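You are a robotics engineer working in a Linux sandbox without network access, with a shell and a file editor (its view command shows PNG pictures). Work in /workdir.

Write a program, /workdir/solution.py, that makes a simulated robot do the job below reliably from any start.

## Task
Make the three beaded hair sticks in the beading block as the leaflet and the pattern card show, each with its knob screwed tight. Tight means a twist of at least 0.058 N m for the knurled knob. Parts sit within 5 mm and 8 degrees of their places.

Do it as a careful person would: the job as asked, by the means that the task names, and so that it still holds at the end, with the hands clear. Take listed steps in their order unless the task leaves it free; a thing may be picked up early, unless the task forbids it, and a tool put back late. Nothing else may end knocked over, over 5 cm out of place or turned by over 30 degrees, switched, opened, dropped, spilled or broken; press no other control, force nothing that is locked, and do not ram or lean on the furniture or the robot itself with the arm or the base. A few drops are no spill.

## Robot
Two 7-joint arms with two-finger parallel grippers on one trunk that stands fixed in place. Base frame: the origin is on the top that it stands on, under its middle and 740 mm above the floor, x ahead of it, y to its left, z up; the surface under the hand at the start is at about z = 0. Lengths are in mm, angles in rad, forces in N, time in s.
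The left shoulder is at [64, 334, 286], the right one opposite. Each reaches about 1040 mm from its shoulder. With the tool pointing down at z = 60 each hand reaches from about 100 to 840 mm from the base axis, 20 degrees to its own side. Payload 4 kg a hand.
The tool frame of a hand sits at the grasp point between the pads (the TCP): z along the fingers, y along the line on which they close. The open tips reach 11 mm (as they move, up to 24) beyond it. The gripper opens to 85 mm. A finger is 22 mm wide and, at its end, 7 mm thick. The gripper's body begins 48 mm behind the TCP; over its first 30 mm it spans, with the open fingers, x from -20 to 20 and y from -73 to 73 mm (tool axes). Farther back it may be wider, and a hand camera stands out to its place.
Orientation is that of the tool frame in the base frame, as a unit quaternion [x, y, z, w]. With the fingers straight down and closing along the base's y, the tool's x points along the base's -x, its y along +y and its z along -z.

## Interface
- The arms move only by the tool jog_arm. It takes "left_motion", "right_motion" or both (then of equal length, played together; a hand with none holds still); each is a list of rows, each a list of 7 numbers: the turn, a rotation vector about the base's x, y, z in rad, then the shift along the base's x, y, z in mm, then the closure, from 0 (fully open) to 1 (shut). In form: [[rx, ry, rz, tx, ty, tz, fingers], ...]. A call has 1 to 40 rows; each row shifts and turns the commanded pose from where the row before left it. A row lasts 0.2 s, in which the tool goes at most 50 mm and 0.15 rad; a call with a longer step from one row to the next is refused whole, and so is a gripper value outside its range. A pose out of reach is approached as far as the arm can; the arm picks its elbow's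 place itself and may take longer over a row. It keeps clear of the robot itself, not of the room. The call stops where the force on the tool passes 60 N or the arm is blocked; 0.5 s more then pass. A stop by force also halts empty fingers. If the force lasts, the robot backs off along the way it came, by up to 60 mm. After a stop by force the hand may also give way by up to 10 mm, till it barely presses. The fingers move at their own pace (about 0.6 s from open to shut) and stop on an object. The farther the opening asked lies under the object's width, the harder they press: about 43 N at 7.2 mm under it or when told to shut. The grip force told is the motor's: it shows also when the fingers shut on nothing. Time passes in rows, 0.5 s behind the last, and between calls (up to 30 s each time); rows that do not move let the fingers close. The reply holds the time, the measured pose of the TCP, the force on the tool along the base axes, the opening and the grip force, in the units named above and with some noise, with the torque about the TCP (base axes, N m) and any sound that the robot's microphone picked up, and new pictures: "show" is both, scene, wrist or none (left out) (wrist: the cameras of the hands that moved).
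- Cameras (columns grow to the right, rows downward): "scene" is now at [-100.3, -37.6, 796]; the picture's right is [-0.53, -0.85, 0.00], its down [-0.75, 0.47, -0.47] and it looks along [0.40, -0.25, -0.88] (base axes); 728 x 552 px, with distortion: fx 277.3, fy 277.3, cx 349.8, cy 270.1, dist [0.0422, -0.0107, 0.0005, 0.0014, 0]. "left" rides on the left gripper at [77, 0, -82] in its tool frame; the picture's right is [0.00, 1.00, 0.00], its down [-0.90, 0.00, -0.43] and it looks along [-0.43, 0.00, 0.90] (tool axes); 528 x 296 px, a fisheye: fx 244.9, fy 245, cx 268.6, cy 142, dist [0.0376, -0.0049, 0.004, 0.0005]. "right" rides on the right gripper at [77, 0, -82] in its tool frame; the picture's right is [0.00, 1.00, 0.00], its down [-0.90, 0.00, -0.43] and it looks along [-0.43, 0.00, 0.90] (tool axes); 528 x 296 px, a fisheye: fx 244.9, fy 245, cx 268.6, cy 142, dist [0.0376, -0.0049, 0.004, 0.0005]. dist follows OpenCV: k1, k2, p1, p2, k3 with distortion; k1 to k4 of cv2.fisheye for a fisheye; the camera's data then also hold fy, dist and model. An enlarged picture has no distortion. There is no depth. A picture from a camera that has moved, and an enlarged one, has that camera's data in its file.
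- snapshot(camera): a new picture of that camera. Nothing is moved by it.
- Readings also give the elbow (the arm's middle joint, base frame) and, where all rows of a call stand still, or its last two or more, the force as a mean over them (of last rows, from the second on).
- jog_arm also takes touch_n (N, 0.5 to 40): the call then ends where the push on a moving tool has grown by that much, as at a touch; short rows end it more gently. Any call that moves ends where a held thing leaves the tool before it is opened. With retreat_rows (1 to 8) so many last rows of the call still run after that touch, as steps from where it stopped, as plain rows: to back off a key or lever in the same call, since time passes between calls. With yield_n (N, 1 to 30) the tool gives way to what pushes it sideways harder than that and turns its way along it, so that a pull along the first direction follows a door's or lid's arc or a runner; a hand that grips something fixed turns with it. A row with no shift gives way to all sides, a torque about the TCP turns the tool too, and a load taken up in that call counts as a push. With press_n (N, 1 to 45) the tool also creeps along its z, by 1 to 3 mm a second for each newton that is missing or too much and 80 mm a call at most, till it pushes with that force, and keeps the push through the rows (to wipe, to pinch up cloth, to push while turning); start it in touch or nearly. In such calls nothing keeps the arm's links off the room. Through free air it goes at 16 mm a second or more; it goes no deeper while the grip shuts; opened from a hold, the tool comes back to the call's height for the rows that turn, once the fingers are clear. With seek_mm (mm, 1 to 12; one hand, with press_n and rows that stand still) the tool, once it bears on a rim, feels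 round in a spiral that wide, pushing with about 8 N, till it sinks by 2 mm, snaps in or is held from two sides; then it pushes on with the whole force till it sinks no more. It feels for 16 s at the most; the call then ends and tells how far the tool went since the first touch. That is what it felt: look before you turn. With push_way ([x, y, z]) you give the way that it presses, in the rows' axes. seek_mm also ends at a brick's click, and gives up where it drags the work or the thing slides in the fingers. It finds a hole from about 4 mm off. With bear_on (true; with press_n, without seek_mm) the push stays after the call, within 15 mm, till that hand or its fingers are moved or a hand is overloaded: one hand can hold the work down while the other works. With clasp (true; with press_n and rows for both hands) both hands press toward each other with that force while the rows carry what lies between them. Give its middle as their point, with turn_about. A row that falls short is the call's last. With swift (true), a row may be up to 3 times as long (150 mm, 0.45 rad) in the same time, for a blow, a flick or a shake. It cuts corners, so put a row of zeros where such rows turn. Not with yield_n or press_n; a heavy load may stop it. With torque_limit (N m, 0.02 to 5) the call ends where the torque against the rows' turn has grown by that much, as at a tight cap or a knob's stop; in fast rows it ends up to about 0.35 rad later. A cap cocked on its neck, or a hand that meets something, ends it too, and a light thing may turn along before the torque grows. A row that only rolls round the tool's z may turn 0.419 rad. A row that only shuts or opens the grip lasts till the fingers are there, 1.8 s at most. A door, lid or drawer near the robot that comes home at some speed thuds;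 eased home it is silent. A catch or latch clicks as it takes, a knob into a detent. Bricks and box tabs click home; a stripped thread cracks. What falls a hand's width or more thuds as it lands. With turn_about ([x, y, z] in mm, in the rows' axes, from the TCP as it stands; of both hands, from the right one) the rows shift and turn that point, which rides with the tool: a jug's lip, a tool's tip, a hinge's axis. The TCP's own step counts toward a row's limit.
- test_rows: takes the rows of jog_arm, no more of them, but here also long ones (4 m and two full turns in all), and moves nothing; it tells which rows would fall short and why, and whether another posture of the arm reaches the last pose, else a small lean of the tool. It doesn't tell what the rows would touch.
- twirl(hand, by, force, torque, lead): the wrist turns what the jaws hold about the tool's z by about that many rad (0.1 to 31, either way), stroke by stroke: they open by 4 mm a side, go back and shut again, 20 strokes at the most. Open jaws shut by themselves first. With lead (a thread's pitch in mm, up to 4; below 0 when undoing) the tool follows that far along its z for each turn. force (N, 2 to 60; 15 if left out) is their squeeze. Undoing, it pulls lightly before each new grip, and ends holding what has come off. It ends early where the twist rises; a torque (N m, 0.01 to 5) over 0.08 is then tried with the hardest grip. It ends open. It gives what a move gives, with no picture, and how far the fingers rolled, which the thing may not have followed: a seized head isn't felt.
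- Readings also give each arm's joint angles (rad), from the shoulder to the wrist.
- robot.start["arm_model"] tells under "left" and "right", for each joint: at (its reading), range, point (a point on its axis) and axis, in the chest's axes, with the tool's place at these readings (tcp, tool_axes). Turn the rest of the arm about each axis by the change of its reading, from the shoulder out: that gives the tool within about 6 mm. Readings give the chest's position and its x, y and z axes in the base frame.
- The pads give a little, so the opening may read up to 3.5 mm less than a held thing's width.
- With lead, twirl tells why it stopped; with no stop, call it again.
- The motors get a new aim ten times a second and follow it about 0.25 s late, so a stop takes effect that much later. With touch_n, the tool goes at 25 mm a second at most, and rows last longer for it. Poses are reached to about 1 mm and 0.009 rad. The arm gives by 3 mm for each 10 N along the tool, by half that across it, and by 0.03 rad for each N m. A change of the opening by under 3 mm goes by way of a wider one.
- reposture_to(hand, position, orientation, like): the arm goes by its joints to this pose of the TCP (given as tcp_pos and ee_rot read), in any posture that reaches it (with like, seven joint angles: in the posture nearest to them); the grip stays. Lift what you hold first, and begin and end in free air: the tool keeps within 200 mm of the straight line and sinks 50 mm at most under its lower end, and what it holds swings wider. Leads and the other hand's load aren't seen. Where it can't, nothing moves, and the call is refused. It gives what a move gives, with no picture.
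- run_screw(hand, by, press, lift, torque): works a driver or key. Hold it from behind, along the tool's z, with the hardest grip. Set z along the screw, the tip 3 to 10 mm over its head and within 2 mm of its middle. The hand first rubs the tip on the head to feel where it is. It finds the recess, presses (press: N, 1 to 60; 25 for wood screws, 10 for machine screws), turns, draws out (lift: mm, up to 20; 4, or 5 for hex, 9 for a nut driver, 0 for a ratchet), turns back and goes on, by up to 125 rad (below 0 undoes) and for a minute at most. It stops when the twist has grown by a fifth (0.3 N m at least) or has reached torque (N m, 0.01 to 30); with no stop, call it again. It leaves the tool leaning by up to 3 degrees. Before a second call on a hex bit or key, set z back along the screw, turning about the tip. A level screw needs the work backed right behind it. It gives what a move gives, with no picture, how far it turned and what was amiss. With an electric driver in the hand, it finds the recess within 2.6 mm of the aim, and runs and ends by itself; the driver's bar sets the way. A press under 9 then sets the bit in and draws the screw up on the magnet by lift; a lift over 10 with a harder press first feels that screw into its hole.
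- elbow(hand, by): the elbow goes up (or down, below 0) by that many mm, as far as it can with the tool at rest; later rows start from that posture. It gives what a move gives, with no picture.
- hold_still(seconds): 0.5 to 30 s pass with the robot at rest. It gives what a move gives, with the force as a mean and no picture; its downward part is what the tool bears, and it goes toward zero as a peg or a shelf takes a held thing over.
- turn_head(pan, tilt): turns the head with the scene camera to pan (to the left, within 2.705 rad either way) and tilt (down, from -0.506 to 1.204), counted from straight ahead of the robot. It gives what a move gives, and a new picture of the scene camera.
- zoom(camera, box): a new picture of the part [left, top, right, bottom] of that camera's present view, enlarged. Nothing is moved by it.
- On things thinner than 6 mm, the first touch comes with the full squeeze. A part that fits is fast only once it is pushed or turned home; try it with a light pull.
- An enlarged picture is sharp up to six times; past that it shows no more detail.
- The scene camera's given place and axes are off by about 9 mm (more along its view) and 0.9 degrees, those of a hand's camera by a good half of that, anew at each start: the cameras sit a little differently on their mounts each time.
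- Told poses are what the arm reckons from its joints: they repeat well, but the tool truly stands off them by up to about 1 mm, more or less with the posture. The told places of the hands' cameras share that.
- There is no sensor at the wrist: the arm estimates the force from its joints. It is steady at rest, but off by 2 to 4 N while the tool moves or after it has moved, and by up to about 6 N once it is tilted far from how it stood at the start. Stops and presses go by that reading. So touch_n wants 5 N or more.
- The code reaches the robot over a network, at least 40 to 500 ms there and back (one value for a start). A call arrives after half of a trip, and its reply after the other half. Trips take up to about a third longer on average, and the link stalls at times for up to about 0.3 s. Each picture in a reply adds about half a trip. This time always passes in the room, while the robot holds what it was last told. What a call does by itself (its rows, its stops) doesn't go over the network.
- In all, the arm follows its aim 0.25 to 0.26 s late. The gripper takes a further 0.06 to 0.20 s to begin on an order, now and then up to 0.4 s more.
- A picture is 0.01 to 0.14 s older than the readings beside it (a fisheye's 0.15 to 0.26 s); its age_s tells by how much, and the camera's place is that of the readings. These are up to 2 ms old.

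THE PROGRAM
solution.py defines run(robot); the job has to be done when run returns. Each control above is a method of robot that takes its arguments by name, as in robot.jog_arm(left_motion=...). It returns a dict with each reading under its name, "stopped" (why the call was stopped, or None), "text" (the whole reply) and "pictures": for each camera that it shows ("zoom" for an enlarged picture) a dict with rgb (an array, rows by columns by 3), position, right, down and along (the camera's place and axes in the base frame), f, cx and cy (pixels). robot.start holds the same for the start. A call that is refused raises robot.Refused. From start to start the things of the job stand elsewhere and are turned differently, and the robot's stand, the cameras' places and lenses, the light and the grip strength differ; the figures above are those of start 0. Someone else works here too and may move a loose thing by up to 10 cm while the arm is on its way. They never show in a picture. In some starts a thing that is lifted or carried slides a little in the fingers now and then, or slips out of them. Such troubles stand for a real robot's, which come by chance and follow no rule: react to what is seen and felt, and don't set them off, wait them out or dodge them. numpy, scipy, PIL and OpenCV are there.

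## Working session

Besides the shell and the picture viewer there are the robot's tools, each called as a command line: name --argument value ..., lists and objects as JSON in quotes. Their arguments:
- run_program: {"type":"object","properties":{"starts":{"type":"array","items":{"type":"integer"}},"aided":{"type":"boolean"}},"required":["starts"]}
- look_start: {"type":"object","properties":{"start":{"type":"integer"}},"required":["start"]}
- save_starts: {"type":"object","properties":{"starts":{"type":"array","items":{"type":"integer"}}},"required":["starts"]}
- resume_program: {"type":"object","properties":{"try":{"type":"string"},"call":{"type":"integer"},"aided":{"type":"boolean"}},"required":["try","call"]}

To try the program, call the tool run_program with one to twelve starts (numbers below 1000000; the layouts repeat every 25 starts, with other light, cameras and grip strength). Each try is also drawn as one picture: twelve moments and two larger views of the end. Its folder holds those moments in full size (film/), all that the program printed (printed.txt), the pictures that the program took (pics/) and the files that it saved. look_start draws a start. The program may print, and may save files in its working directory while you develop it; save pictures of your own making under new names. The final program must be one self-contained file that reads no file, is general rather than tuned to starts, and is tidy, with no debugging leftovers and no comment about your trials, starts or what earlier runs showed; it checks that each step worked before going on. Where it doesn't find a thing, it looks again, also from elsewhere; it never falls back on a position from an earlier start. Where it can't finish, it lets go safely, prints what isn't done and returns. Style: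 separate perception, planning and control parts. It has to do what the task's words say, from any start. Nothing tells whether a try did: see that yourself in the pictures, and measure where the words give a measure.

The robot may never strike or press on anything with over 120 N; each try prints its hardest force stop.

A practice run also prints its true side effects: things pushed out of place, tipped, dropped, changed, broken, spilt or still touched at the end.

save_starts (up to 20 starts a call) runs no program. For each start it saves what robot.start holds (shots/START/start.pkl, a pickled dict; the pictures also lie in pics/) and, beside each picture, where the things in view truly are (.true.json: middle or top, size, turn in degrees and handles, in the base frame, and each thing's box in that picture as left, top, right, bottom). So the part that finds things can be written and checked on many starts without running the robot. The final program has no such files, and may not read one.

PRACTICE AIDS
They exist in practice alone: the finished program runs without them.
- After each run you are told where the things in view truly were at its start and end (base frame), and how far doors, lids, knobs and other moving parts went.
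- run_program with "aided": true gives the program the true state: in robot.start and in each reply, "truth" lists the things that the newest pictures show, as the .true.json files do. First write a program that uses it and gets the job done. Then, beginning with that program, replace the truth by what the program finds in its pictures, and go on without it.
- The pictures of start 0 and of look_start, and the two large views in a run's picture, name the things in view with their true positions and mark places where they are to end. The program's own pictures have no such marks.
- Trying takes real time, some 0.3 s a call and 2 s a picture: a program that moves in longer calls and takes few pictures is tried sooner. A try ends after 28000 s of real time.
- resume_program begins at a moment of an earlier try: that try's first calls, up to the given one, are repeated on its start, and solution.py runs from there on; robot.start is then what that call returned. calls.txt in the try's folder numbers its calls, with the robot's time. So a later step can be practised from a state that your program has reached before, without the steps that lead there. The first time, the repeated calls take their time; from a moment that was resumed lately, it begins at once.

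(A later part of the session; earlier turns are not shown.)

```bash
cd /workdir; cat dev/src/41_job.py dev/src/42_build.py dev/src/43_run.py
```

```text
def persist(station, step, tries):
    """Do a step, and again in other ways for as long as it runs into trouble."""
    station.shunned.clear()
    for attempt in range(1, tries + 1):
        try:
            return step()
        except Trouble as trouble:
            if attempt == tries:
                raise
            print(f"trying again: {trouble}")
            for hand in (station.left, station.right):
                if hand.load is not None:
                    hand.wait()
                    hand.load = hand.load if hand.opening > 3 else None
    return None


def pick_up(station, hand, plan, widths, load):
    """From the near stage of a plan: go in, grip, and come out again.  Gives the thing's pose in the tool."""
    hover, near, grip = plan.way
    try:
        short = hand.feel_to(grip, 5, 8)
        if short > 2.5:
            short = hand.feel_to(grip, 2, 6)
        if short > 2.5:
            station.shun(plan)
            raise Trouble("something is in the way of the fingers")
        if not hand.grip(*widths):
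            hand.open_to(plan.opening)
            raise Trouble("the fingers did not shut on what they went for")
        off = carry(inverse(hand.pose), grip[:3, 3]) * (1, 0, 1)
        hand.load = load
        return moved(plan.held, off)
    finally:
        hand.glide(near, hover, step=30)


class Sticks:
    """The left hand's work: it takes a stick by the collar and stands it in a hole."""

    def __init__(self, station, survey):
        self.station, self.survey, self.hand = station, survey, station.left
        self.held = self.taken_from = None

    def stand(self, stack):
        if self.hand.load is None:
            self.take(stack)
        self.insert(stack)

    def choose(self):
        """The middle stick first, which makes room for the hand; then the one by the right arm."""
        bench = self.station.bench
        if not bench.sticks:
            self.survey.rest(self.hand)
            self.survey.search()
            self.survey.rest(self.station.right)
        if not bench.sticks:
            raise Trouble("no stick is to be seen")
        row = sorted(bench.sticks, key=lambda stick: apart(stick.pose[:3, 3], self.station.right.arm.shoulder))
        return row[1 if len(row) > 2 else 0]

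    def take(self, stack):
        station, hand, stick = self.station, self.hand, self.choose()
        inserting = station.planner(hand, stick)

        @functools.lru_cache(maxsize=None)
        def standing_cost(lean):
            held = frame((-5, 0, 16), (0, 1, 0), (math.cos(lean), 0, math.sin(lean)))
            return next((plan.cost for plan in standing_plans(inserting, stack.hole, held)), None)

        def plans(rise=0.0):
            return stick_grasp_plans(station.planner(hand, stick), moved(stick.pose, rise * UP), standing_cost)

        views = []
        for stage, rise in enumerate((max(20 - stick.pose[2, 3], 0), 0)):
            station.reach(hand, plans(rise), stage, stick)
            views.append(hand.close_up(carry(stick.pose, [(0, 0, POINT * (1 - 0.6 * stage)), (0, 0, TIP)]), 15))
            if (pose := measure_stick(stick, views)) is None:
                station.bench.sticks.remove(stick)
                raise Trouble("the stick is not where it was")
            stick.pose, stick.seen_from = pose, views[-1].eye
        plan = station.reach(hand, plans(), 1, stick)
        try:
            self.held = pick_up(station, hand, plan, (2 * COLLAR, 2 * COLLAR), stick_box(plan.held))
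        finally:
            if hand.load is not None:
                station.bench.sticks.remove(stick)
                self.taken_from = stick.pose

    def insert(self, stack):
        station, hand = self.station, self.hand
        self.survey.rest(station.right)
        for nudge in [(0, 0, 0), (0, 0, 0), (3, 0, 0), (-3, 0, 0), (0, 3, 0), (0, -3, 0)]:
            station.reach(hand, standing_plans(station.planner(hand), stack.hole, self.held), 1)
            self.measure()
            plan = station.reach(hand, standing_plans(station.planner(hand), stack.hole + nudge, self.held), 1)
            _, above, seated, *away = plan.way
            try:
                left = hand.feel_to(moved(seated, 10 * UP), 3.5, 10) + 10
                if left < HOLE_DEPTH - 15:
                    left = hand.feel_to(seated, 1.5, 10)
                if left < 7:
                    hand.open_to(plan.opening)
                    stack.standing = True
                    hand.glide(*away, step=25)
                    return
            finally:
                if not stack.standing:
                    hand.glide(above, step=20)
        raise Trouble("the stick does not go into its hole")

    def measure(self):
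        """Find how the stick sits in the fingers, from the hand's own camera and from the side."""
        hand = self.hand
        own = hand.look()
        ends = carry(hand.pose @ self.held, [(0, 0, POINT), (0, 0, TIP)])
        fit = measure_held_stick(self.held, hand.pose, [own, self.station.right.close_up(ends, 25)])
        if fit.quality > 0.25:
            self.held, hand.load = fit.pose, stick_box(fit.pose)

    def put_back(self):
        grip = moved(self.taken_from @ inverse(self.held), UP)
        plan = self.station.planner(self.hand, None).plan(approach(grip)[:2], STICK_OPENING)
        self.station.reach(self.hand, filter(None, [plan]), 1)
        self.hand.feel_to(grip, 3, 8)
        self.hand.open_to(STICK_OPENING)
        self.hand.glide(plan.way[0])


class Picker:
    """A hand's work on the table: it takes a bead or a knob, or stands it on a free spot."""

    def __init__(self, station, survey, hand):
        self.station, self.survey, self.hand = station, survey, hand
        self.colour = self.held = None

    @property
    def shape(self):
        return KIT[self.colour]

    def examine(self, part, plan, views):
        """Add a close view of a part, and bring its pose up to date."""
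        bench, wanted = self.station.bench, part.colour
        views.append(self.hand.close_up(part.place, 25))
        found = measure_part(part, views, bench.mat)
        if found is None:
            bench.parts.remove(part)
            self.hand.glide(plan.way[0])
            self.survey.note_parts_around([self.hand.look(), self.hand.close_up(part.place, 125)], part.place, 140)
            if any(apart(other.place, part.place) < 8 for other in bench.parts):
                self.station.shun(plan)
            raise Trouble(f"the {wanted} part is not where it was")
        part.colour, part.fit = found
        part.place = part.fit.place
        self.survey.note_parts_around(views[-1:], part.place, 60)
        if part.colour != wanted:
            raise Trouble(f"the part is {part.colour}, not {wanted}")

    def take(self, part):
        station, hand, views = self.station, self.hand, []
        plan = station.reach(hand, look_plans(station.planner(hand, part), part.place, 28.0), 0, part)
        for _ in range(2):
            self.examine(part, plan, views)
            plan = station.reach(hand, grasp_plans(station.planner(hand, part), part.fit), 1, part)
        shape, centre = part.shape, plan.held[:3, 3]
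        load = Box.rod(centre - UP, centre + UP, shape.radius)
        try:
            self.held = pick_up(station, hand, plan, (min(shape.width, plan.opening - 12), plan.opening - 7), load)
            self.colour = part.colour
        finally:
            if hand.load is not None:
                station.bench.parts.remove(part)

    def put_down(self):
        station, hand = self.station, self.hand
        if hand.load is None:
            return
        planner = station.planner(hand)
        spots = free_spots(station.bench, planner, station.right.arm, hand.pose[:3, 3])
        lean = standing_lean(self.shape, self.held)
        if lean is None:
            lean = math.atan2(hand.pose[2, 0], -hand.pose[2, 2])
        plan = station.reach(hand, laying_plans(planner, spots, self.shape, self.held, lean, hand.opening + 12), 1)
        try:
            hand.feel_to(plan.way[2], 2, 6)
            hand.open_to(plan.opening)
            station.bench.parts.append(Part(self.colour, carry(hand.pose, self.held[:3, 3]), votes=100))
        finally:
            hand.glide(plan.way[0], step=25)


class Supply:
    """Gets a bead or a knob into the right hand so that it stands upright in the fingers.

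    A part that lies, leans or can be taken only at a slant is first stood on a free spot;
    the left hand does that for one which the right hand cannot get at.
    """

    def __init__(self, station, survey):
        self.station, self.survey = station, survey
        self.picker, self.helper = Picker(station, survey, station.right), Picker(station, survey, station.left)

    def fetch(self, colour):
        for _ in range(5):
            self.helper.put_down()
            self.survey.rest(self.helper.hand)
            self.picker.put_down()
            part = self.choose(colour)
            try:
                self.picker.take(part)
            except Blocked:
                self.picker.put_down()
                self.survey.rest(self.picker.hand)
                self.helper.take(self.choose(colour))
                continue
            if is_upright(part.fit.pose) and abs(self.picker.held[2, 2]) > 0.995:
                return
        raise Trouble(f"a {colour} part will not stand upright")

    def choose(self, colour):
        bench = self.station.bench
        if all(part.colour != colour for part in bench.parts):
            self.survey.search()
        same = [part for part in bench.parts if alike(part.colour, colour) and (part.colour == colour or not part.fit)]
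        if not same:
            raise Trouble(f"no {colour} part is to be seen")
        return max(same, key=lambda part: (part.colour == colour, part.votes))


class Threading:
    """The right hand's work on a stick: it brings a bead or a knob down the pin."""
    NUDGES = [(0, 0), (0, 0), (1.1, 0), (-1.1, 0), (0, 0), (0, 1.1), (0, -1.1)]

    def __init__(self, station, survey, supply):
        self.station, self.survey, self.supply = station, survey, supply
        self.picker, self.hand = supply.picker, station.right

    def come_over(self, stack, stage):
        shape, station = self.picker.shape, self.station
        plans = threading_plans(station.planner(self.hand, stack), station.bench, stack, shape,
                                self.picker.held, shape.width + 8)
        return station.reach(self.hand, plans, stage, stack)

    def sight(self, stack, facing):
        """Bring the held part's pose up to date, and give the pin's tip, both from one picture."""
        hand, picker, shape = self.hand, self.picker, self.picker.shape
        for rise in (CLEARANCE, CLEARANCE + 10):
            hand.glide(over_pin(shape, picker.held, facing, stack.tip - 4 * heading(facing), rise))
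            view = hand.close_up([stack.tip, carry(hand.pose, picker.held[:3, 3])], 12)
            fit = measure_held(shape, picker.held, hand.pose, view)
            if fit.quality > 0.3:
                picker.held = fit.pose
            if abs(picker.held[2, 2]) < math.cos(0.3):
                raise Trouble(f"the {picker.colour} part sits askew in the fingers")
            if (tip := measure_tip(view, stack.hole, stack.bare)) is not None:
                return tip
        raise Trouble("the pin's tip is not to be seen")

    def put_on(self, stack, plan, enough):
        """Get the held part onto the pin: `enough` mm lower than where it would rest on the tip.

        Such a rest on the tip shows how high the part really sits in the fingers.
        """
        hand, picker, shape = self.hand, self.picker, self.picker.shape
        facing, has_touched = azimuth(plan.way[1][:3, 0]), False

        def sunk(pose):
            return stack.tip[2] + shape.height / 2 - carry(pose, picker.held[:3, 3])[2]

        depth = sunk(plan.way[2])
        try:
            for nudge in self.NUDGES:
                tip = self.sight(stack, facing) + carry(frame((0, 0, 0), heading(facing)), (*nudge, 0))
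                hand.line_up(over_pin(shape, picker.held, facing, tip, 5))
                bottom = moved(hand.aim, -(depth + 5) * UP)
                hand.feel_to(bottom, 1.0 if shape is KNOB else 2.2, 6)
                if sunk(hand.pose) > enough:
                    if shape is not KNOB and depth - sunk(hand.pose) > 8:
                        hand.feel_to(bottom, 2.2, 8)
                    return
                if sunk(hand.pose) < 0 or not has_touched:
                    picker.held = moved(picker.held, sunk(hand.pose) * hand.pose[2, :3])
                has_touched = True
                hand.glide(moved(hand.aim, 12 * UP))
            raise Trouble(f"the {picker.colour} part does not go onto the pin")
        except Trouble:
            self.station.shun(plan)
            self.rise(plan)
            raise

    def rise(self, plan, stage=0):
        self.hand.glide(moved(self.hand.aim, (plan.way[stage][2, 3] - self.hand.aim[2, 3]) * UP), step=25)

    def add_bead(self, stack):
        colour = stack.wanted[stack.beads]
        self.supply.fetch(colour)
        plan = self.come_over(stack, 0)
        self.put_on(stack, plan, enough=6)
        self.hand.open_to(plan.opening)
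        stack.beads += 1
        self.rise(plan)
        if not self.is_on_top(stack, colour) and self.is_left_over(colour):
            stack.beads -= 1
            raise Trouble(f"the {colour} bead is not on its stick")

    def is_on_top(self, stack, colour):
        shape = KIT[colour]
        floor = stack.seat - shape.height
        view = self.hand.close_up(at_height(stack.hole, floor + shape.height / 2), 20)
        return is_shown(locate(shape, upright_poses(shape, stack.hole, floor), [view], 8), colour, view)

    def is_left_over(self, colour):
        """Whether the table holds more beads of a colour than it did without this one."""
        def count():
            return sum(part.colour == colour and part.is_sure for part in self.station.bench.parts)

        before = count()
        self.survey.search()
        return count() > before


class Screwing:
    """Both hands' work: the left holds the stick, which would spin in its hole, and the right turns the knob."""
    ROLL, ROWS, STROKES = 0.41, 12, 8
    STROKE_END = -ROLL * ROWS / 2
    TWIST = 1.55 * TIGHT
    LOOSE, LIGHT = KNOB.width + 5, KNOB.width - 2.4

    def __init__(self, station, survey, threading):
        self.station, self.survey, self.threading = station, survey, threading
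        self.picker, self.turner, self.holder = threading.picker, station.right, station.left

    def add_knob(self, stack):
        station = self.station
        if not stack.capped and (self.turner.load is None or self.picker.shape is not KNOB):
            self.threading.supply.fetch("brass")
        self.survey.rest(self.turner)
        behind = azimuth(station.bench.block[:3, 1]) + deg(15)
        hold = station.reach(self.holder, holding_plans(station.planner(self.holder, stack), stack, behind), 1, stack)
        try:
            if self.holder.feel_to(hold.way[2], 5, 10) > 5:
                station.shun(hold)
                raise Trouble("something is in the way of the left hand")
            self.screw_on(stack, hold)
        finally:
            self.holder.open_to(hold.opening)
            self.survey.rest(self.turner)
            self.holder.glide(hold.way[1], hold.way[0], step=25)

    def screw_on(self, stack, hold):
        plan = self.threading.come_over(stack, 0)
        try:
            if stack.capped:
                self.hold(hold)
            else:
                self.start(stack, plan, hold)
            self.run_down(stack)
            self.tighten()
            gap = self.find_knob(stack)[2] - stack.seat
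        finally:
            if stack.capped:
                self.turner.open_to(plan.opening)
            self.threading.rise(plan)
        stack.tight = gap < THREAD_RUN / 2
        if not stack.tight:
            raise Trouble("the knob is not down on its beads")

    def hold(self, plan):
        if not self.holder.grip(7, 7):
            self.station.shun(plan)
            raise Trouble("the left hand has no hold of the stick")

    def start(self, stack, plan, hold):
        """Put the knob on while the stick can still give way; then right the stick, hold it and turn once."""
        hand = self.turner
        self.threading.put_on(stack, plan, enough=1.8)
        hand.glide(moved(hand.aim, at_height(stack.hole - carry(hand.pose, self.picker.held[:3, 3]), 0)), step=1.5)
        self.hold(hold)
        stack.capped = True
        axis = frame(carry(hand.aim, self.picker.held[:3, 3]))
        hand.glide(*(moved(axis, -self.lead(turn) * UP, -turn * UP) @ inverse(axis) @ hand.aim
                     for turn in np.arange(0.13, max(hand.joints[6] - self.STROKE_END, 1), 0.13)))

    @staticmethod
    def lead(turn):
        return turn / (2 * math.pi) * THREAD_PITCH

    def find_knob(self, stack):
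        """The middle of the knob's underside, seen from two sides; the wrist is left at a stroke's end."""
        hand, views = self.turner, []
        hand.open_to(KNOB.width + 14)
        for angle in (self.STROKE_END + 1.6, self.STROKE_END):
            turn = angle - hand.joints[6]
            count = math.ceil(abs(turn) / self.ROLL + 1e-6)
            hand.jog([[*(-turn / count * hand.aim[:3, 2]), 0, 0, 0, hand.closure]] * count)
            views.append(hand.close_up(stack.tip, 18))
        guesses = [(frame(at_height(stack.hole, stack.seat + KNOB.height / 2 + gap)), LEVEL + sliding(UP))
                   for gap in np.linspace(0, THREAD_RUN, 4)]
        fit = locate(KNOB, guesses, views, 8)
        if not is_shown(fit, "brass", views[-1]):
            stack.capped = False
            raise Trouble("the knob is not on its stick")
        return fit.place - KNOB.height / 2 * UP

    def run_down(self, stack):
        """Spin the knob down its thread with a grip so light that it slips once the knob is seated."""
        hand = self.turner
        grip = at_height(self.find_knob(stack), stack.seat + finger_reach(KNOB.width) + 4.5)
        hand.line_up(tool_pose(grip, azimuth(hand.aim[:3, 0])))
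        loose, light, lead = hand.closure_for(self.LOOSE), hand.closure_for(self.LIGHT), self.lead(self.ROLL)
        stroke = ([[0, 0, self.ROLL, 0, 0, lead, loose]] * self.ROWS + [[0, 0, 0, 0, 0, 0, light]]
                  + [[0, 0, -self.ROLL, 0, 0, -lead, light]] * self.ROWS + [[0, 0, 0, 0, 0, 0, loose]])
        for _ in range(self.STROKES):
            if stopped := hand.jog(stroke):
                raise Trouble(f"the right hand was stopped: {stopped}")

    def tighten(self):
        for _ in range(6):
            if "twist" in (self.turner.twirl(by=4, force=25, torque=self.TWIST, lead=THREAD_PITCH) or ""):
                return
        raise Trouble("the knob does not get tight")


class Job:
    """The leaflet's steps in their order: the sticks, the beads layer by layer, then the knobs."""

    def __init__(self, robot):
        self.station = station = Station(robot)
        self.survey = Survey(station)
        self.sticks, self.supply = Sticks(station, self.survey), Supply(station, self.survey)
        self.threading = Threading(station, self.survey, self.supply)
        self.screwing = Screwing(station, self.survey, self.threading)

    @property
    def stacks(self):
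        return self.station.bench.stacks if self.station.bench else []

    def build(self):
        station = self.station
        persist(station, self.survey.run, 2)
        for stack in sorted(self.stacks, key=lambda stack: -apart(stack.hole, station.left.arm.shoulder)):
            persist(station, functools.partial(self.sticks.stand, stack), 6)
        for _ in range(BEADS_PER_STICK):
            for stack in self.stacks:
                persist(station, functools.partial(self.threading.add_bead, stack), 8)
        for stack in self.stacks:
            persist(station, functools.partial(self.screwing.add_knob, stack), 8)

    def clear_away(self):
        """Lay down what the hands still hold, and take them away from the work."""
        station = self.station
        has_sticks = all(stack.standing for stack in self.stacks)
        for hand, lay_down in ((station.left, self.supply.helper.put_down if has_sticks else self.sticks.put_back),
                               (station.right, self.supply.picker.put_down)):
            try:
                if hand.load is not None:
                    persist(station, lay_down, 2)
                if station.bench:
                    self.survey.rest(hand)
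            except (Trouble, station.robot.Refused) as trouble:
                print(f"the {hand.side} hand stays where it is: {trouble}")

    def report(self):
        if not self.stacks:
            print("not done: none of the sticks is begun")
        for number, stack in enumerate(self.stacks, 1):
            undone = stack.undone()
            print(f"stick {number} is not done: {', '.join(undone)}" if undone else f"stick {number} is done")


def run(robot):
    job = Job(robot)
    try:
        job.build()
    except (Trouble, robot.Refused) as trouble:
        print(f"giving up: {trouble}")
    job.clear_away()
    job.report()
```

```bash
cd /workdir; cat dev/src/12_parts.py dev/src/40_survey.py dev/w_log.py
```

```text
# ---- Beads and knobs -----------------------------------------------------------------

@dataclass(eq=False)
class Part:
    """A bead or knob on the table.  `fit` is its pose, once it has been seen from near by."""
    colour: str
    place: np.ndarray
    votes: int = 1
    fit: Fit = None

    @property
    def shape(self):
        return KIT[self.colour]

    @property
    def is_sure(self):
        """Marks on the pale table can pass for a white bead in a view or two."""
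        return self.colour != "white" or self.votes > 2 or self.fit is not None

    def box(self):
        return Box.rod(self.place - UP, self.place + UP, self.shape.radius + (1 if self.fit else 2.5))


def alike(colour, other):
    return colour == other or (colour in GOLDEN and other in GOLDEN)


def in_plain_sight(eye, point, solids):
    way = point + np.linspace(0, 0.85, 60)[:, None] * (eye - point)
    return all(solid.distance(way).min() > 0 for solid in solids)


def coloured_spots(rgb, step):
    """Colour and pixels of each patch that has a part's size."""
    hue, saturation, value = hsv(smooth(rgb, 0.7))
    for names in [GOLDEN] + [(name,) for name in HUES if name not in GOLDEN]:
        golden = names == GOLDEN
        off = np.abs(wrap(hue - np.mean([HUES[name] for name in names]), 360))
        mask = (off < (11 if golden else 15)) & (saturation > (0.42 if golden else 0.3)) & (value > 0.15)
        mask = cv2.morphologyEx(np.uint8(mask), cv2.MORPH_CLOSE, np.ones((3, 3), np.uint8))
        for patch in blobs(mask):
            sides = sorted(cv2.minAreaRect(np.float32(np.column_stack(patch) * step))[1])
            if 70 < len(patch[0]) * step ** 2 < 650 and sides[0] > 8 and sides[1] < 36:
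                yield hue_name(np.median(hue[patch])) if golden else names[0], patch


def white_spots(rgb, step, on_mat):
    """A white bead shows as a dark hole in a ring that is bright all round."""
    _, saturation, value = hsv(rgb)
    ring, value = ring_kernel(5, 6.5, step), smooth(value, 1 / step)
    level, tint = (cv2.filter2D(channel, -1, ring) for channel in (value, saturation))
    around = cv2.filter2D(value, -1, ring_kernel(13, 18, step))
    hole = (cv2.erode(value, np.uint8(ring > 0)) - value) / (level + 0.01)
    hole *= (tint < 0.22) & (level > 0.35) & (level > around * np.where(on_mat, 1.1, 0.92))
    return [("white", ([row], [column])) for row, column in peaks(hole, 0.05, 8)]


def spot_parts(views, area, solids, mat):
    """The parts that the views show within a grid of points, best attested first."""
    points, step = area + 10 * UP, norm(area[0, 1] - area[0, 0])
    on_mat = mat.box.distance(area) < 1 if mat else False
    groups = []
    for view in views:
        rgb = view.sample(points)
        for colour, patch in [*coloured_spots(rgb, step), *white_spots(rgb, step, on_mat)]:
            point = points[patch].mean(0)
            if unit(view.eye - point)[2] < 0.6 or not in_plain_sight(view.eye, point, solids):
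                continue
            top = (9 if colour == "white" else 7) + (MAT_HEIGHT if mat and mat.inside(point) > 0 else 0)
            point = view.on_level(view.project(point), top)
            group = next((group for group in groups
                          if alike(group[0][0], colour) and apart(group[0][1], point) < 13), None)
            if group is None:
                groups.append(group := [])
            group.append((colour, point))
    parts = []
    for group in sorted(groups, key=lambda group: (group[0][0] == "white", -len(group))):
        colours, places = zip(*group)
        part = Part(max(colours, key=colours.count), np.median(places, axis=0), len(group))
        if all(apart(part.place, other.place) > 12 for other in parts):
            parts.append(part)
    return sorted(parts, key=lambda part: -part.votes)


def upright_poses(shape, place, floor):
    return [(frame(at_height(place, floor + shape.height / 2), heading(spin)), LEVEL + turning(UP))
            for spin in np.arange(0, shape.pitch - 0.1, 0.2)]


def resting_poses(shape, place, mat):
    """Each way that a part can rest at a place, with the freedoms that it then has."""
    depth = mat.inside(place) if mat else -100
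    for floor in [0.0] * bool(depth < 3) + [MAT_HEIGHT] * bool(depth > -6):
        yield from upright_poses(shape, place, floor)
        for way in np.arange(0, math.pi * (2 if shape.has_top else 1), 0.2):
            yield frame(at_height(place, floor + shape.width / 2), UP, heading(way)), LEVEL + turning(UP)
    if -shape.radius - 3 < depth < 4:
        hinge = np.cross(mat.inward(place), UP)
        for slope in (0.35, 0.6, 0.85):
            height = shape.width / 2 * math.sin(slope) + shape.height / 2 * (math.cos(slope) - 1)
            for pose, _ in upright_poses(shape, place, height):
                pose = moved(pose, turn=hinge * slope)
                yield pose, LEVEL + turning(hinge) + sliding(UP) + turning(pose[:3, 2]) * (not shape.is_round)


def locate(shape, guesses, views, reach):
    """The best fit to all views, from pairs of a rough pose and its freedoms."""
    rough = []
    for pose, freedoms in guesses:
        pose = sweep(shape, pose, views[-1], reach).pose
        rough.append((sum(sweep(shape, pose, view, 1).evidence for view in views), pose, freedoms))
    rough.sort(key=lambda entry: -entry[0])
    return best_of(refine(shape, pose, views, freedoms) for _, pose, freedoms in rough[:5])


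def colour_at(view, place, radius):
    disc = grid(frame(place, view.pose[:3, 0], view.eye - place), (-radius, radius), (-radius, radius), 0.5)
    return colour_of(view.sample(disc))


def is_shown(fit, colour, view):
    """Whether a view has both the edges and the colour of a fit."""
    return sweep(fit.shape, fit.pose, view, 1).quality > 0.24 and alike(colour, colour_at(view, fit.place, 6))


def measure_part(part, views, mat):
    """The part's colour and pose from close views, or None if it is not at its place."""
    fits = {colour: locate(KIT[colour], resting_poses(KIT[colour], part.place, mat), views,
                           3 if part.fit else 8)
            for colour in KIT if alike(colour, part.colour)}
    colour = max(fits, key=lambda name: fits[name].evidence + 4 * (name == part.colour))
    return (colour, fits[colour]) if is_shown(fits[colour], colour, views[-1]) else None


def measure_held(shape, expected, tool, view):
    """A held part's pose in the tool's frame.  Between the pads it can only slide and swing."""
    pose, hinge = tool @ expected, tool[:3, 1]
    ahead = unit(np.cross(hinge, pose[:3, 2]))

    def fit_with(swings, freedoms):
        slides = [moved(pose, ahead * k, hinge * swing) for k in np.arange(-7, 7.1, 0.5) for swing in swings]
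        rough = max(slides, key=lambda trial: sweep(shape, trial, view, 0).evidence - 0.5 * norm(trial - pose))
        return refine(shape, rough, [view], sliding(ahead, hinge) + freedoms, stiffness=0.3)

    straight, swung = fit_with([0], []), fit_with(np.arange(-0.3, 0.31, 0.1), turning(hinge))
    fit = swung if swung.quality > straight.quality + 0.06 else straight
    return Fit(shape, inverse(tool) @ fit.pose, fit.found, fit.sought)


# ---- Sticks --------------------------------------------------------------------------

@dataclass(eq=False)
class Stick:
    """A lying stick.  Until it is seen from near by, its place is unsure along the line of sight."""
    pose: np.ndarray
    seen_from: np.ndarray

    def box(self):
        return stick_box(self.pose, 8)

    def is_near(self, other):
        return abs(self.pose[:3, 2] @ other.pose[:3, 2]) > 0.9 and other.box().distance(self.pose[:3, 3]) < 16

    def cradle(self):
        """The piece of the cradle under its shaft."""
        on_table = frame(at_height(self.pose[:3, 3], 0), UP, at_height(self.pose[:3, 2], 0))
        return Box.spanning(on_table, (0, -28, POINT), (24, 28, 0), pad=4)


def stick_box(pose, radius=COLLAR):
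    return Box.rod(*carry(pose, [(0, 0, POINT), (0, 0, TIP)]), radius)


def line_strength(image, way, length, middles):
    """How far lines at `middles` pixels along `way` all stand out from both their sides."""
    def nearby(source, distance, direction):
        return np.roll(source, np.round(-distance * heading(direction)[:2]).astype(int), (1, 0))

    line = np.mean([nearby(image, k, way) for k in np.linspace(-length / 2, length / 2, 9)], axis=0)
    line -= np.maximum(nearby(line, 4, way + math.pi / 2), nearby(line, 4, way - math.pi / 2))
    return np.min([nearby(line, middle, way) for middle in middles], axis=0)


def spot_sticks(view, others, area, solids):
    """The lying sticks in a view, each a dark line that goes on as a golden one.  Other views tell their height."""
    points, step = area + 14 * UP, norm(area[0, 1] - area[0, 0])
    hue, saturation, value = hsv(view.sample(points))
    dark = smooth(-np.log(value + 0.1) / 2, 0.6)
    gold = smooth(saturation * (np.abs(hue - HUES["brass"] - 3) < 10) * (value > 0.2), 0.6)
    ways = np.arange(0, 2 * math.pi, deg(3))
    scores = np.array([np.minimum(line_strength(dark, way, 30 / step, np.array([-75, -48, -21]) / step),
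                                  line_strength(gold, way, 24 / step, np.array([18, 50]) / step))
                       for way in ways])
    row = frame((0, 0, 0), area[0, 1] - area[0, 0])
    sticks = []
    for at in peaks(scores.max(0), 0.06, 4)[:12]:
        way = carry(row, heading(ways[scores[:, at[0], at[1]].argmax()]))
        stick = Stick(frame(points[at], UP, way), view.eye)
        if in_plain_sight(view.eye, points[at], solids) and not any(map(stick.is_near, sticks)):
            ends = carry(stick.pose, [(0, 0, POINT), (0, 0, TIP)])
            helpers = [other for other in others if other is not view and other.shows(ends, 10).all()]
            stick.pose = measure_stick(stick, helpers + [view])
            sticks += [stick] * (stick.pose is not None)
    return sticks


def shows_pin(pose, view):
    """Whether a golden line stands out from its surroundings where a stick has its pin."""
    across = unit(np.cross(pose[:3, 2], view.eye - pose[:3, 3]))
    line = carry(pose, [(0, 0, z) for z in range(15, 56, 4)])
    hue, saturation, _ = hsv(view.sample(line + np.array([-8, 8, -1, 0, 1])[:, None, None] * across))
    return (abs(np.median(hue[2:]) - HUES["brass"] - 3) < 8
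            and np.median(saturation[2:].max(0) - saturation[:2].max(0)) > 0.1)


def measure_stick(stick, views):
    """A lying stick's pose, in its cradle or on the table, or None if it is not there."""
    place, along = stick.pose[:3, 3], unit(at_height(stick.pose[:3, 2], 0))
    sight, across = place - stick.seen_from, np.cross(UP, along)
    rising, guesses = (sliding(UP) + turning(across, by=0.015)) * (len(views) > 1), []
    for height, slide, swing in itertools.product((20.0, COLLAR), (-4, 6, 16), np.arange(-0.06, 0.07, 0.03)):
        pose = moved(frame(place, UP, along), sight * (height - place[2]) / sight[2] + slide * along, swing * UP)
        guesses.append((pose, LEVEL + turning(UP, by=0.015) + rising))
    fit = locate(STICK, guesses, views, 7)
    is_there = sweep(STICK, fit.pose, views[-1], 1).quality > 0.24 and shows_pin(fit.pose, views[-1])
    return fit.pose if is_there else None


def measure_held_stick(expected, tool, views):
    """A held stick's pose in the tool's frame."""
    pose = tool @ expected
    along, hinge = pose[:3, 2], tool[:3, 1]
    across = np.cross(hinge, along)
    slides = [moved(pose, along * k + across * m, hinge * swing)
              for k in np.arange(-9, 9.1, 1.5) for m in (0, -3, 3) for swing in np.arange(-0.18, 0.19, 0.045)]
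    slides.sort(key=lambda trial: norm(trial - pose) - sum(sweep(STICK, trial, view, 0).evidence for view in views))
    freedoms = sliding(along, across, hinge) + turning(hinge, across, by=0.012)
    fit = best_of(refine(STICK, trial, views, freedoms, stiffness=0.3) for trial in [pose, *slides[:3]])
    return Fit(STICK, inverse(tool) @ fit.pose, fit.found, fit.sought)


def tip_height(hole):
    return hole[2] - HOLE_DEPTH + TIP - POINT


def measure_tip(view, hole, bare):
    """The tip of the stick that stands loosely in a hole, with `bare` mm of its pin showing."""
    pin = Shape([(radius, z - TIP) for radius, z in [(PIN_END[0][0], TIP - min(bare, 25)), *PIN_END]])
    place = at_height(hole, tip_height(hole))
    for reach in (8, 1.5):
        place = sweep(pin, frame(place, z=place - hole), view, reach).place
    fit = refine(pin, frame(place, z=place - hole), [view], LEVEL)
    golden = colour_at(view, fit.place - 3 * UP, 1.5) in GOLDEN
    return fit.place if fit.quality > 0.38 and golden else None


# ======================================================================================
# The job
# ======================================================================================

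class Survey:
    """Looks the bench over.  Its stations are tool poses about the block: x, y, z, facing, lean."""
    BOARD_STATIONS = [(370, -90, 340, -90, -20), (190, -90, 340, -90, -20), (10, -90, 340, -90, -20)]
    TABLE_STATIONS = [(20, -150, 330, -90), (370, -150, 330, -90), (370, 20, 330, 90), (20, 20, 330, 90)]
    STICK_STATION = (-130, 10, 330, 0)
    HOLE_STATIONS = {"right": [(10, 0, 200, 90), (0, 0, 130, 90), (20, 0, 150, 0), (10, -10, 130, -80),
                               (20, -30, 200, -80)],
                     "left": [(-60, 10, 190, -55), (-60, 10, 170, 0, 20), (-40, 0, 130, 0, 45), (-30, 10, 150, 55, 10)]}
    SHIFTS = [(0, 0, 0), (60, -30, 20), (-50, -50, 40)]
    REST = {"left": [(-380, 290, 430, 0), (-450, 250, 450, 0)],
            "right": [(90, -150, 200, -90, -35), (120, -150, 240, -90, -30)]}

    def __init__(self, station):
        self.station = station
        self.left, self.right = station.left, station.right
        self.shifts = itertools.cycle(self.SHIFTS)

    @property
    def bench(self):
        return self.station.bench

    def visit(self, hand, stations, shift=(0, 0, 0)):
        """Go to each station that can be reached, and pause there."""
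        for station in stations:
            if self.station.go_to(hand, (*np.add(station[:3], shift), *station[3:])):
                yield station

    def rest(self, hand):
        if not self.station.go_to(hand, *self.REST[hand.side], opening=60):
            raise Trouble(f"the {hand.side} hand cannot get out of the way")

    def run(self):
        """Find everything, and read the pattern."""
        self.station.bench = bench = Bench(self.find_block())
        for hand in (self.left, self.right):
            hand.glide(moved(hand.aim, np.clip(380 - hand.aim[2, 3], 0, 80) * UP))
        self.rest(self.left)
        board_views = self.find_boards()
        views = [view for _ in self.visit(self.right, self.TABLE_STATIONS) for view in self.right.scan()]
        wide_views = [view for view in board_views + views if view.fisheye]
        bench.block = self.calibrate(self.right, wide_views, doubt=20)
        if len(boards := find_boards(board_views)) == 2:
            bench.boards = boards
        holes = carry(bench.block, HOLES if numbered_forwards(wide_views, bench.block) else HOLES[::-1])
        bench.stacks = [Stack(at_height(hole, BLOCK_SIZE[2]), wanted)
                        for hole, wanted in zip(holes, self.read_card(board_views))]
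        self.rest(self.right)
        stick_views = [self.left.look() for _ in self.visit(self.left, [self.STICK_STATION])]
        self.calibrate(self.left, stick_views, doubt=0.7)
        self.note_sticks(stick_views + views)
        bench.cradle = [stick.cradle() for stick in bench.sticks]
        self.note_parts(views)

    def find_block(self):
        robot, ahead = self.station.robot, (400, -100)
        pictures = itertools.chain(
            robot.start["pictures"].values(),
            (robot.turn_head(pan=pan, tilt=tilt)["pictures"]["scene"] for tilt in (1.1, 0.8) for pan in (-0.8, -0.2, 0.4)))
        for picture in pictures:
            if (block := find_block(View(picture, np.eye(4)), ahead, 650)) is not None:
                return block
        raise Trouble("the beading block is not to be seen")

    def find_boards(self):
        views = []
        for shift in self.SHIFTS:
            views += [self.right.look() for _ in self.visit(self.right, self.BOARD_STATIONS[::-1], shift)]
            self.bench.boards = find_boards(views)
            if len(self.bench.boards) == 2:
                return views
        raise Trouble("the leaflet and the pattern card are not both to be seen")

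    def read_card(self, views):
        for shift in [*self.SHIFTS, None]:
            if pattern := find_pattern(views, self.bench.boards):
                return pattern
            if shift:
                views = [view for _ in self.visit(self.right, self.BOARD_STATIONS, shift) for view in self.right.scan()]
        raise Trouble("the pattern card cannot be read")

    def calibrate(self, hand, far_views, doubt):
        """Find how the hand's camera sits, from the block's holes; give the block's frame."""
        bench, views = self.bench, []
        if doubt > 1 and (block := find_block(far_views[-1], bench.block[:3, 3], 170)) is not None:
            bench.block = block
        for shift in self.SHIFTS:
            views += [hand.look() for _ in self.visit(hand, self.HOLE_STATIONS[hand.side], np.multiply(shift, 0.4))]
            if (block := calibrate(far_views + views, bench.block, doubt)) is not None:
                return block
        raise Trouble(f"the {hand.side} camera does not make out the block's holes")

    def note_sticks(self, views):
        bench, views = self.bench, [view for view in views if view.fisheye]
        solids = [board.box() for board in bench.boards] + [box for stack in bench.stacks for box in stack.solids()]
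        bench.sticks = []
        for view in views:
            if len(bench.sticks) < sum(not stack.standing for stack in bench.stacks):
                bench.sticks += [stick for stick in spot_sticks(view, views, bench.area(2), solids)
                                 if not any(map(stick.is_near, bench.sticks))]

    def hiding_things(self):
        return [*self.bench.tall_things(), *HEAD_STAND, self.left.arm.column(), self.right.arm.column()]

    def note_parts(self, views):
        bench = self.bench
        bench.mat = bench.mat or find_mat([view for view in views if view.fisheye], bench.area(1.5))
        parts = spot_parts(views, bench.area(1.5), self.hiding_things(), bench.mat)
        bench.parts = [part for part in parts if part.votes > 1 or part.is_sure]

    def note_parts_around(self, views, place, reach):
        area = grid(frame(at_height(place, 0)), (-reach, reach), (-reach, reach), 1.5)
        self.bench.note(part for part in spot_parts(views, area, self.hiding_things(), self.bench.mat)
                        if part.is_sure or part.votes > 1)

    def search(self):
        """Look the whole table over again, from other places each time."""
        shift = next(self.shifts)
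        views = [view for _ in self.visit(self.right, self.TABLE_STATIONS, shift) for view in self.right.scan()]
        self.note_sticks(views)
        self.note_parts(views)


# ---------------- DEV WRAPPER ----------------
import pickle, traceback, sys, builtins, time
np.set_printoptions(precision=1, suppress=True, linewidth=200)
_LOG = []
def log(*a):
    with open("log.txt", "a") as f:
        builtins.print(*a, file=f)
def print(*a):
    builtins.print(*a); log("PRINT", *a)
def _uv(P):
    P = np.array(P, float); return np.round([(P[0] - P[1]) * .5 ** .5, (P[0] + P[1]) * .5 ** .5, P[2]], 1)
class Proxy:
    def __init__(self, robot):
        self._r, self.start, self.Refused, self.n, self.cpu, self.truth, self.t = robot, robot.start, robot.Refused, 0, time.process_time(), None, 0
    def __getattr__(self, name):
        f = getattr(self._r, name)
        def call(**k):
            think = time.process_time() - self.cpu
            fr = sys._getframe(1); chain = []
            while fr and len(chain) < 9:
                if fr.f_code.co_name not in ("call", "<genexpr>", "<listcomp>", "<module>", "jog", "_picture", "enlarge", "_enter", "swing", "can_go"): chain.append(fr.f_code.co_name)
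                fr = fr.f_back
            chain = "<".join(chain[:chain.index("persist")] if "persist" in chain else chain)
            side = k.get("hand") or k.get("camera") or ("left" if "left_motion" in k else "right")
            brief = {a: (len(b) if a.endswith("motion") else b) for a, b in k.items() if a not in ("position", "orientation", "like", "hand", "camera")}
            try:
                r = f(**k)
            except self.Refused as e:
                log("   REFUSED", name, side, chain, _uv(k["position"]) if "position" in k else "", np.round(k.get("like", []), 2).tolist(), e); self.cpu = time.process_time(); raise
            self.n += 1; self.t = r.get("t", self.t)
            if r.get("truth"): self.truth = r["truth"]
            s = f"{self.n:4d} t={self.t:6.1f} cpu={think:4.1f} {name[:5]} {side[0]} {list(brief.values())}"
            if f"{side}_tcp_pos" in r and name != "test_rows":
                s += f" {_uv(r[side + '_tcp_pos'])} o={r[side + '_opening']} F={np.array(r[side + '_ft_force'])}"
                if name == "reposture_to": s += f" q={np.round(r[side + '_joint angles'], 2).tolist()} dq={np.abs(np.array(r[side + '_joint angles']) - k['like']).max():.2f}"
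            if name == "test_rows" and "short" in r["text"]: s += " " + r["text"][:200]
            if r.get("stopped"): s += " STOP " + r["stopped"][:60]
            for line in r["text"].split("\n"):
                if "sound" in line.lower() or "rolled" in line: s += " | " + line[:100]
            log(s, chain); self.cpu = time.process_time()
            return r
        return call
def state_of(job):
    st = job.station; b = st.bench
    def part(p): return (p.colour, p.place.tolist(), p.votes)
    return dict(block=b.block.tolist(), stacks=[(s.hole.tolist(), s.wanted, bool(s.standing), s.beads, bool(s.capped), bool(s.tight)) for s in b.stacks],
                boards=[(x.pose.tolist(), int(x.width)) for x in b.boards],
                mat=b.mat and b.mat.pose.tolist(),
                parts=[part(p) for p in b.parts], sticks=[(s.pose.tolist(), s.seen_from.tolist()) for s in b.sticks],
                cradle=[(c.pose.tolist(), c.half.tolist(), c.pad) for c in b.cradle],
                seats=[st.left.seat.tolist(), st.right.seat.tolist()], joints=[st.left.joints.tolist(), st.right.joints.tolist()],
                openings=[st.left.opening, st.right.opening], call=st.robot.n)
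def bench_of(d):
    A = np.array
    return Bench(A(d["block"]), [Stack(A(s[0]), tuple(s[1]), *s[2:]) for s in d["stacks"]], [Board(A(x[0]), x[1]) for x in d["boards"]],
                 Mat(A(d["mat"])) if d["mat"] and len(d["mat"]) == 4 else None, [Part(c, A(p), v) for c, p, v in d["parts"]],
                 [Stick(A(p), A(e)) for p, e in d["sticks"]], [Box(A(p), h, pad) for p, h, pad in d["cradle"]])
def save_state(job):
    import json
    if job.station.bench is not None:
        with open("states.jsonl", "a") as f: f.write(json.dumps(state_of(job)) + "\n")
def traced(name, show):
    f = globals()[name]
    def g(*a, **k):
        r = f(*a, **k)
        try: log("      *", name, show(r, *a, **k))
        except Exception as e: log("      *", name, "??", e)
        return r
    globals()[name] = g
def _true(P, name=""):
    T = [t for t in (JOB.station.robot.truth or []) if name in t["name"]]
    if not T: return ""
    t = min(T, key=lambda t: norm(np.array(t["centre"]) - P))
    return f"TRUE {t['name']} {_uv(t['centre'])} tilt {t.get('tilt')} yaw {t.get('yaw')}"
def _fit(f): return f"q={f.quality:.2f} at={_uv(f.place)} axis={np.round(f.pose[:3, 2], 2).tolist()}"
def _held(f): return f"q={f.quality:.2f} at={f.place} axis={np.round(f.pose[:3, 2], 3).tolist()}"
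traced("measure_part", lambda r, p, *a: (p.colour, _uv(p.place), r and (r[0], _fit(r[1])), _true(p.place)))
traced("measure_held", lambda r, s, e, *a: (e[:3, 3], _held(r), _uv(carry(a[0], r.place)), _true(carry(a[0], r.place))))
traced("measure_held_stick", lambda r, e, *a: (e[:3, 3], np.round(e[:3, 2], 3).tolist(), _held(r), _uv(carry(a[0] @ r.pose, (0, 0, -22))), _true(carry(a[0], r.place), "stick")))
traced("measure_tip", lambda r, v, h, b: None if r is None else (_uv(r), _uv(r - h), _true(h, "stick")))
traced("measure_stick", lambda r, s, *a: (_uv(s.pose[:3, 3]), None if r is None else (_uv(r[:3, 3]), np.round(r[:3, 2], 3).tolist()), _true(s.pose[:3, 3], "stick")))
traced("is_shown", lambda r, f, c, v: (r, c, round(float(sweep(f.shape, f.pose, v, 1).quality), 2), colour_at(v, f.place, 6), _uv(f.place), _true(f.place)))
traced("calibrate", lambda r, v, h, d: (len(v), None if r is None else [_uv(x).tolist() for x in carry(r, HOLES)], v and v[0].seat[:3, 3]))
_persist = persist
def persist(station, step, tries):
    log("==== STEP", getattr(step, "func", step).__name__, [_uv(a.hole) for a in getattr(step, "args", [])], "t", station.robot.t)
    r = _persist(station, step, tries)
    save_state(JOB)
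    STEPS.append(1)
    if len(STEPS) == STOP_AFTER: raise Trouble("dev stop")
    return r
STEPS, STOP_AFTER = [], 0
_Job = Job
def Job(robot):
    global JOB
    JOB = _Job(robot); return JOB
_run = run
def guarded(f, robot):
    try: f(Proxy(robot))
    except Exception:
        log(traceback.format_exc()); builtins.print(traceback.format_exc()[-700:])
def run(robot): guarded(_run, robot)
```

```bash
cd /workdir; ls runs/026_start9 runs/027_start9; cat runs/027_start*/printed.txt; head -c 1500 runs/026_start9/calls.txt; grep -n "twirl\|PRINT\|STEP add_knob" runs/026_start9/log.txt | cut -c1-260 | tail -40
```

```text
runs/026_start9:
calls.txt
film
film.png
log.txt
pics
printed.txt
solution.py
states.jsonl

runs/027_start9:
calls.txt
film
film.png
pics
printed.txt
solution.py
34.8 34.4 0.0 0.0
23.8 23.5 0.0 0.0
35.8 36.0 0.0 0.0
16.6 15.4 0.0 0.0
1 1.0 s jog_arm
2 1.8 s jog_arm
3 10.0 s reposture_to
4 11.3 s jog_arm
5 15.6 s reposture_to
6 16.7 s hold_still
7 16.9 s snapshot
8 17.1 s test_rows
9 19.2 s jog_arm
10 20.4 s hold_still
11 20.5 s snapshot
12 22.9 s reposture_to
13 24.0 s hold_still
14 24.1 s snapshot
15 28.7 s reposture_to
16 29.8 s hold_still
17 29.9 s snapshot
18 30.1 s zoom
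19 30.4 s zoom
20 33.5 s reposture_to
21 34.6 s hold_still
22 34.7 s snapshot
23 34.9 s zoom
24 35.1 s zoom
25 44.1 s reposture_to
26 45.2 s hold_still
27 45.3 s snapshot
28 45.6 s zoom
29 45.8 s zoom
30 48.9 s reposture_to
31 50.0 s hold_still
32 50.2 s snapshot
33 50.4 s zoom
34 50.6 s zoom
35 53.0 s reposture_to
36 54.1 s hold_still
37 54.2 s snapshot
38 54.4 s test_rows
39 55.4 s jog_arm
40 56.5 s hold_still
41 56.7 s snapshot
42 61.9 s reposture_to
43 63.0 s hold_still
44 63.3 s snapshot
45 67.3 s reposture_to
46 68.4 s hold_still
47 68.6 s snapshot
48 71.9 s reposture_to
49 73.0 s hold_still
50 73.2 s snapshot
51 78.8 s reposture_to
52 80.1 s jog_arm
53 83.4 s reposture_to
54 84.4 s jog_arm
55 85.5 s hold_still
56 85.6 s snapshot
57 85.8 s test_rows
58 87.9 s jog_arm
59 89.0 s hold_still
60 89.1 s snapshot
61 93.3 s reposture_to
62 94.4 s hold_still
63 94.6 s snapshot
64 99.0 s reposture_to
65 102.2 s reposture_to
66 103.3 s hold_still
67 103.4 s snapshot
68 107.7 s reposture_to
69 112.9 s reposture_to
70 114.0 s hold_still
71 114.1 s snapshot
72 125.5 s reposture_to
73 125.7 s test_rows
74 126.9 s jog_arm
75 128.0 s hold_still
638:==== STEP add_knob [array([354.7, -39.1,  50. ])] t 762.3
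694: 563 t= 926.2 cpu= 0.0 twirl r [4, 25, 0.08990000000000001, 0.7] [354.8 -39.2 195.4] o=21.2 F=[-1.   0.1 -0.4] | fingers rolled: 3.997 twirl<tighten<screw_on<add_knob
695: 564 t= 949.0 cpu= 0.0 twirl r [4, 25, 0.08990000000000001, 0.7] [353.8 -39.  195.4] o=21.2 F=[-1.5 -0.2  1. ] | fingers rolled: 3.997 twirl<tighten<screw_on<add_knob
696: 565 t= 980.1 cpu= 0.0 twirl r [4, 25, 0.08990000000000001, 0.7] [354.  -38.5 195.6] o=21.2 F=[ 0.2 -0.1 -1.1] | fingers rolled: 3.997 twirl<tighten<screw_on<add_knob
697: 566 t=1003.4 cpu= 0.0 twirl r [4, 25, 0.08990000000000001, 0.7] [353.1 -38.3 195.5] o=21.2 F=[-0.5  0.4  1. ] | fingers rolled: 3.997 twirl<tighten<screw_on<add_knob
698: 567 t=1026.9 cpu= 0.0 twirl r [4, 25, 0.08990000000000001, 0.7] [353.  -39.  195.6] o=21.2 F=[-0.6  0.7 -0.1] | fingers rolled: 3.997 twirl<tighten<screw_on<add_knob
699: 568 t=1049.6 cpu= 0.0 twirl r [4, 25, 0.08990000000000001, 0.7] [353.1 -39.1 195.3] o=21.2 F=[-1.3  0.4 -1.3] | fingers rolled: 3.997 twirl<tighten<screw_on<add_knob
706:PRINT trying again: the knob does not get tight
733: 600 t=1190.6 cpu= 0.0 twirl r [4, 25, 0.08990000000000001, 0.7] [350.9 -35.6 194.9] o=21.2 F=[-0.8  0.6  0.3] | fingers rolled: 3.997 twirl<tighten<screw_on<add_knob
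734: 601 t=1214.3 cpu= 0.0 twirl r [4, 25, 0.08990000000000001, 0.7] [349.7 -34.7 195.2] o=21.2 F=[-0.8  0.6 -1.1] | fingers rolled: 3.997 twirl<tighten<screw_on<add_knob
735: 602 t=1248.1 cpu= 0.0 twirl r [4, 25, 0.08990000000000001, 0.7] [349.5 -35.2 195. ] o=21.2 F=[-0.6  0.1 -0.2] | fingers rolled: 3.997 twirl<tighten<screw_on<add_knob
736: 603 t=1272.4 cpu= 0.0 twirl r [4, 25, 0.08990000000000001, 0.7] [349.5 -35.6 194.4] o=21.2 F=[-0.4 -1.3 -0.9] | fingers rolled: 3.997 twirl<tighten<screw_on<add_knob
737: 604 t=1296.7 cpu= 0.0 twirl r [4, 25, 0.08990000000000001, 0.7] [349.  -35.2 194. ] o=21.2 F=[-1.  -0.1 -0.5] | fingers rolled: 3.997 twirl<tighten<screw_on<add_knob
738: 605 t=1319.7 cpu= 0.0 twirl r [4, 25, 0.08990000000000001, 0.7] [349.2 -35.8 194.3] o=21.2 F=[-1.2 -0.7  0.4] | fingers rolled: 3.997 twirl<tighten<screw_on<add_knob
745:PRINT trying again: the knob does not get tight
772: 637 t=1457.2 cpu= 0.0 twirl r [4, 25, 0.08990000000000001, 0.7] [351.1 -34.5 194.8] o=21.2 F=[-0.7  0.2 -0.3] STOP the twist at the wrist rose to the torque asked for | fingers rolled: 1.466 twirl<tighten<screw_on<add_knob
```

```bash
cd /workdir; for s in 1 17; do echo == $s; grep -n -B6 "not where it was" runs/026_start$s/log.txt | grep "measure_part\|is_shown\|PRINT" | cut -c1-230; done
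```

```text
== 1
191-      * is_shown (np.False_, 'teal', 0.01, 'white', array([ 735.7, -218.9,    7. ]), 'TRUE cube bead [ 656.9 -222.7    7. ] tilt 0 yaw -124.0')
192-      * measure_part ('teal', array([ 735.8, -218.9,    7. ]), None, 'TRUE cube bead [ 656.9 -222.7    7. ] tilt 0 yaw -124.0')
197:PRINT trying again: the teal part is not where it was
442-      * is_shown (False, 'pink', 0.55, 'red', array([525.3,  47.3,   7. ]), 'TRUE barrel bead [525.4  47.4   7. ] tilt 0 yaw 66.0')
443-      * measure_part ('pink', array([525.3,  47.2,   7. ]), None, 'TRUE barrel bead [525.4  47.4   7. ] tilt 0 yaw 66.0')
448:PRINT trying again: the pink part is not where it was
641-      * is_shown (False, 'pink', 0.53, 'red', array([525.4,  47.2,   7. ]), 'TRUE barrel bead [525.4  47.4   7. ] tilt 0 yaw 66.0')
642-      * measure_part ('pink', array([525.1,  47.1,   7. ]), None, 'TRUE barrel bead [525.4  47.4   7. ] tilt 0 yaw 66.0')
647:PRINT trying again: the pink part is not where it was
660-      * is_shown (False, 'pink', 0.54, 'red', array([525.4,  47.1,   7. ]), 'TRUE barrel bead [525.4  47.4   7. ] tilt 0 yaw 66.0')
661-      * measure_part ('pink', array([525.4,  47.2,   7. ]), None, 'TRUE barrel bead [525.4  47.4   7. ] tilt 0 yaw 66.0')
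666:PRINT trying again: the pink part is not where it was
679-      * is_shown (False, 'pink', 0.55, 'red', array([525.6,  46.9,   7. ]), 'TRUE barrel bead [525.4  47.4   7. ] tilt 0 yaw 66.0')
680-      * measure_part ('pink', array([525.5,  47. ,   7. ]), None, 'TRUE barrel bead [525.4  47.4   7. ] tilt 0 yaw 66.0')
685:PRINT trying again: the pink part is not where it was
== 17
620-      * is_shown (False, 'pink', 0.6, 'red', array([538. ,  49.4,   7. ]), 'TRUE barrel bead [538.1  48.8   7. ] tilt 0 yaw -12.0')
621-      * measure_part ('pink', array([538.1,  49.5,   7. ]), None, 'TRUE barrel bead [538.1  48.8   7. ] tilt 0 yaw -12.0')
626:PRINT trying again: the pink part is not where it was
639-      * is_shown (False, 'pink', 0.59, 'red', array([538.3,  49.4,   7. ]), 'TRUE barrel bead [538.1  48.8   7. ] tilt 0 yaw -12.0')
640-      * measure_part ('pink', array([538.2,  49.5,   7. ]), None, 'TRUE barrel bead [538.1  48.8   7. ] tilt 0 yaw -12.0')
645:PRINT trying again: the pink part is not where it was
651-      * is_shown (False, 'pink', 0.59, 'red', array([538.4,  49.4,   7. ]), 'TRUE barrel bead [538.1  48.8   7. ] tilt 0 yaw -12.0')
652-      * measure_part ('pink', array([536.9,  49.7,   7. ]), None, 'TRUE barrel bead [538.1  48.8   7. ] tilt 0 yaw -12.0')
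657:PRINT trying again: the pink part is not where it was
669-      * is_shown (False, 'pink', 0.59, 'red', array([538.3,  49.4,   7. ]), 'TRUE barrel bead [538.1  48.8   7. ] tilt 0 yaw -12.0')
670-      * measure_part ('pink', array([538.3,  49.6,   7. ]), None, 'TRUE barrel bead [538.1  48.8   7. ] tilt 0 yaw -12.0')
675:PRINT trying again: the pink part is not where it was
```

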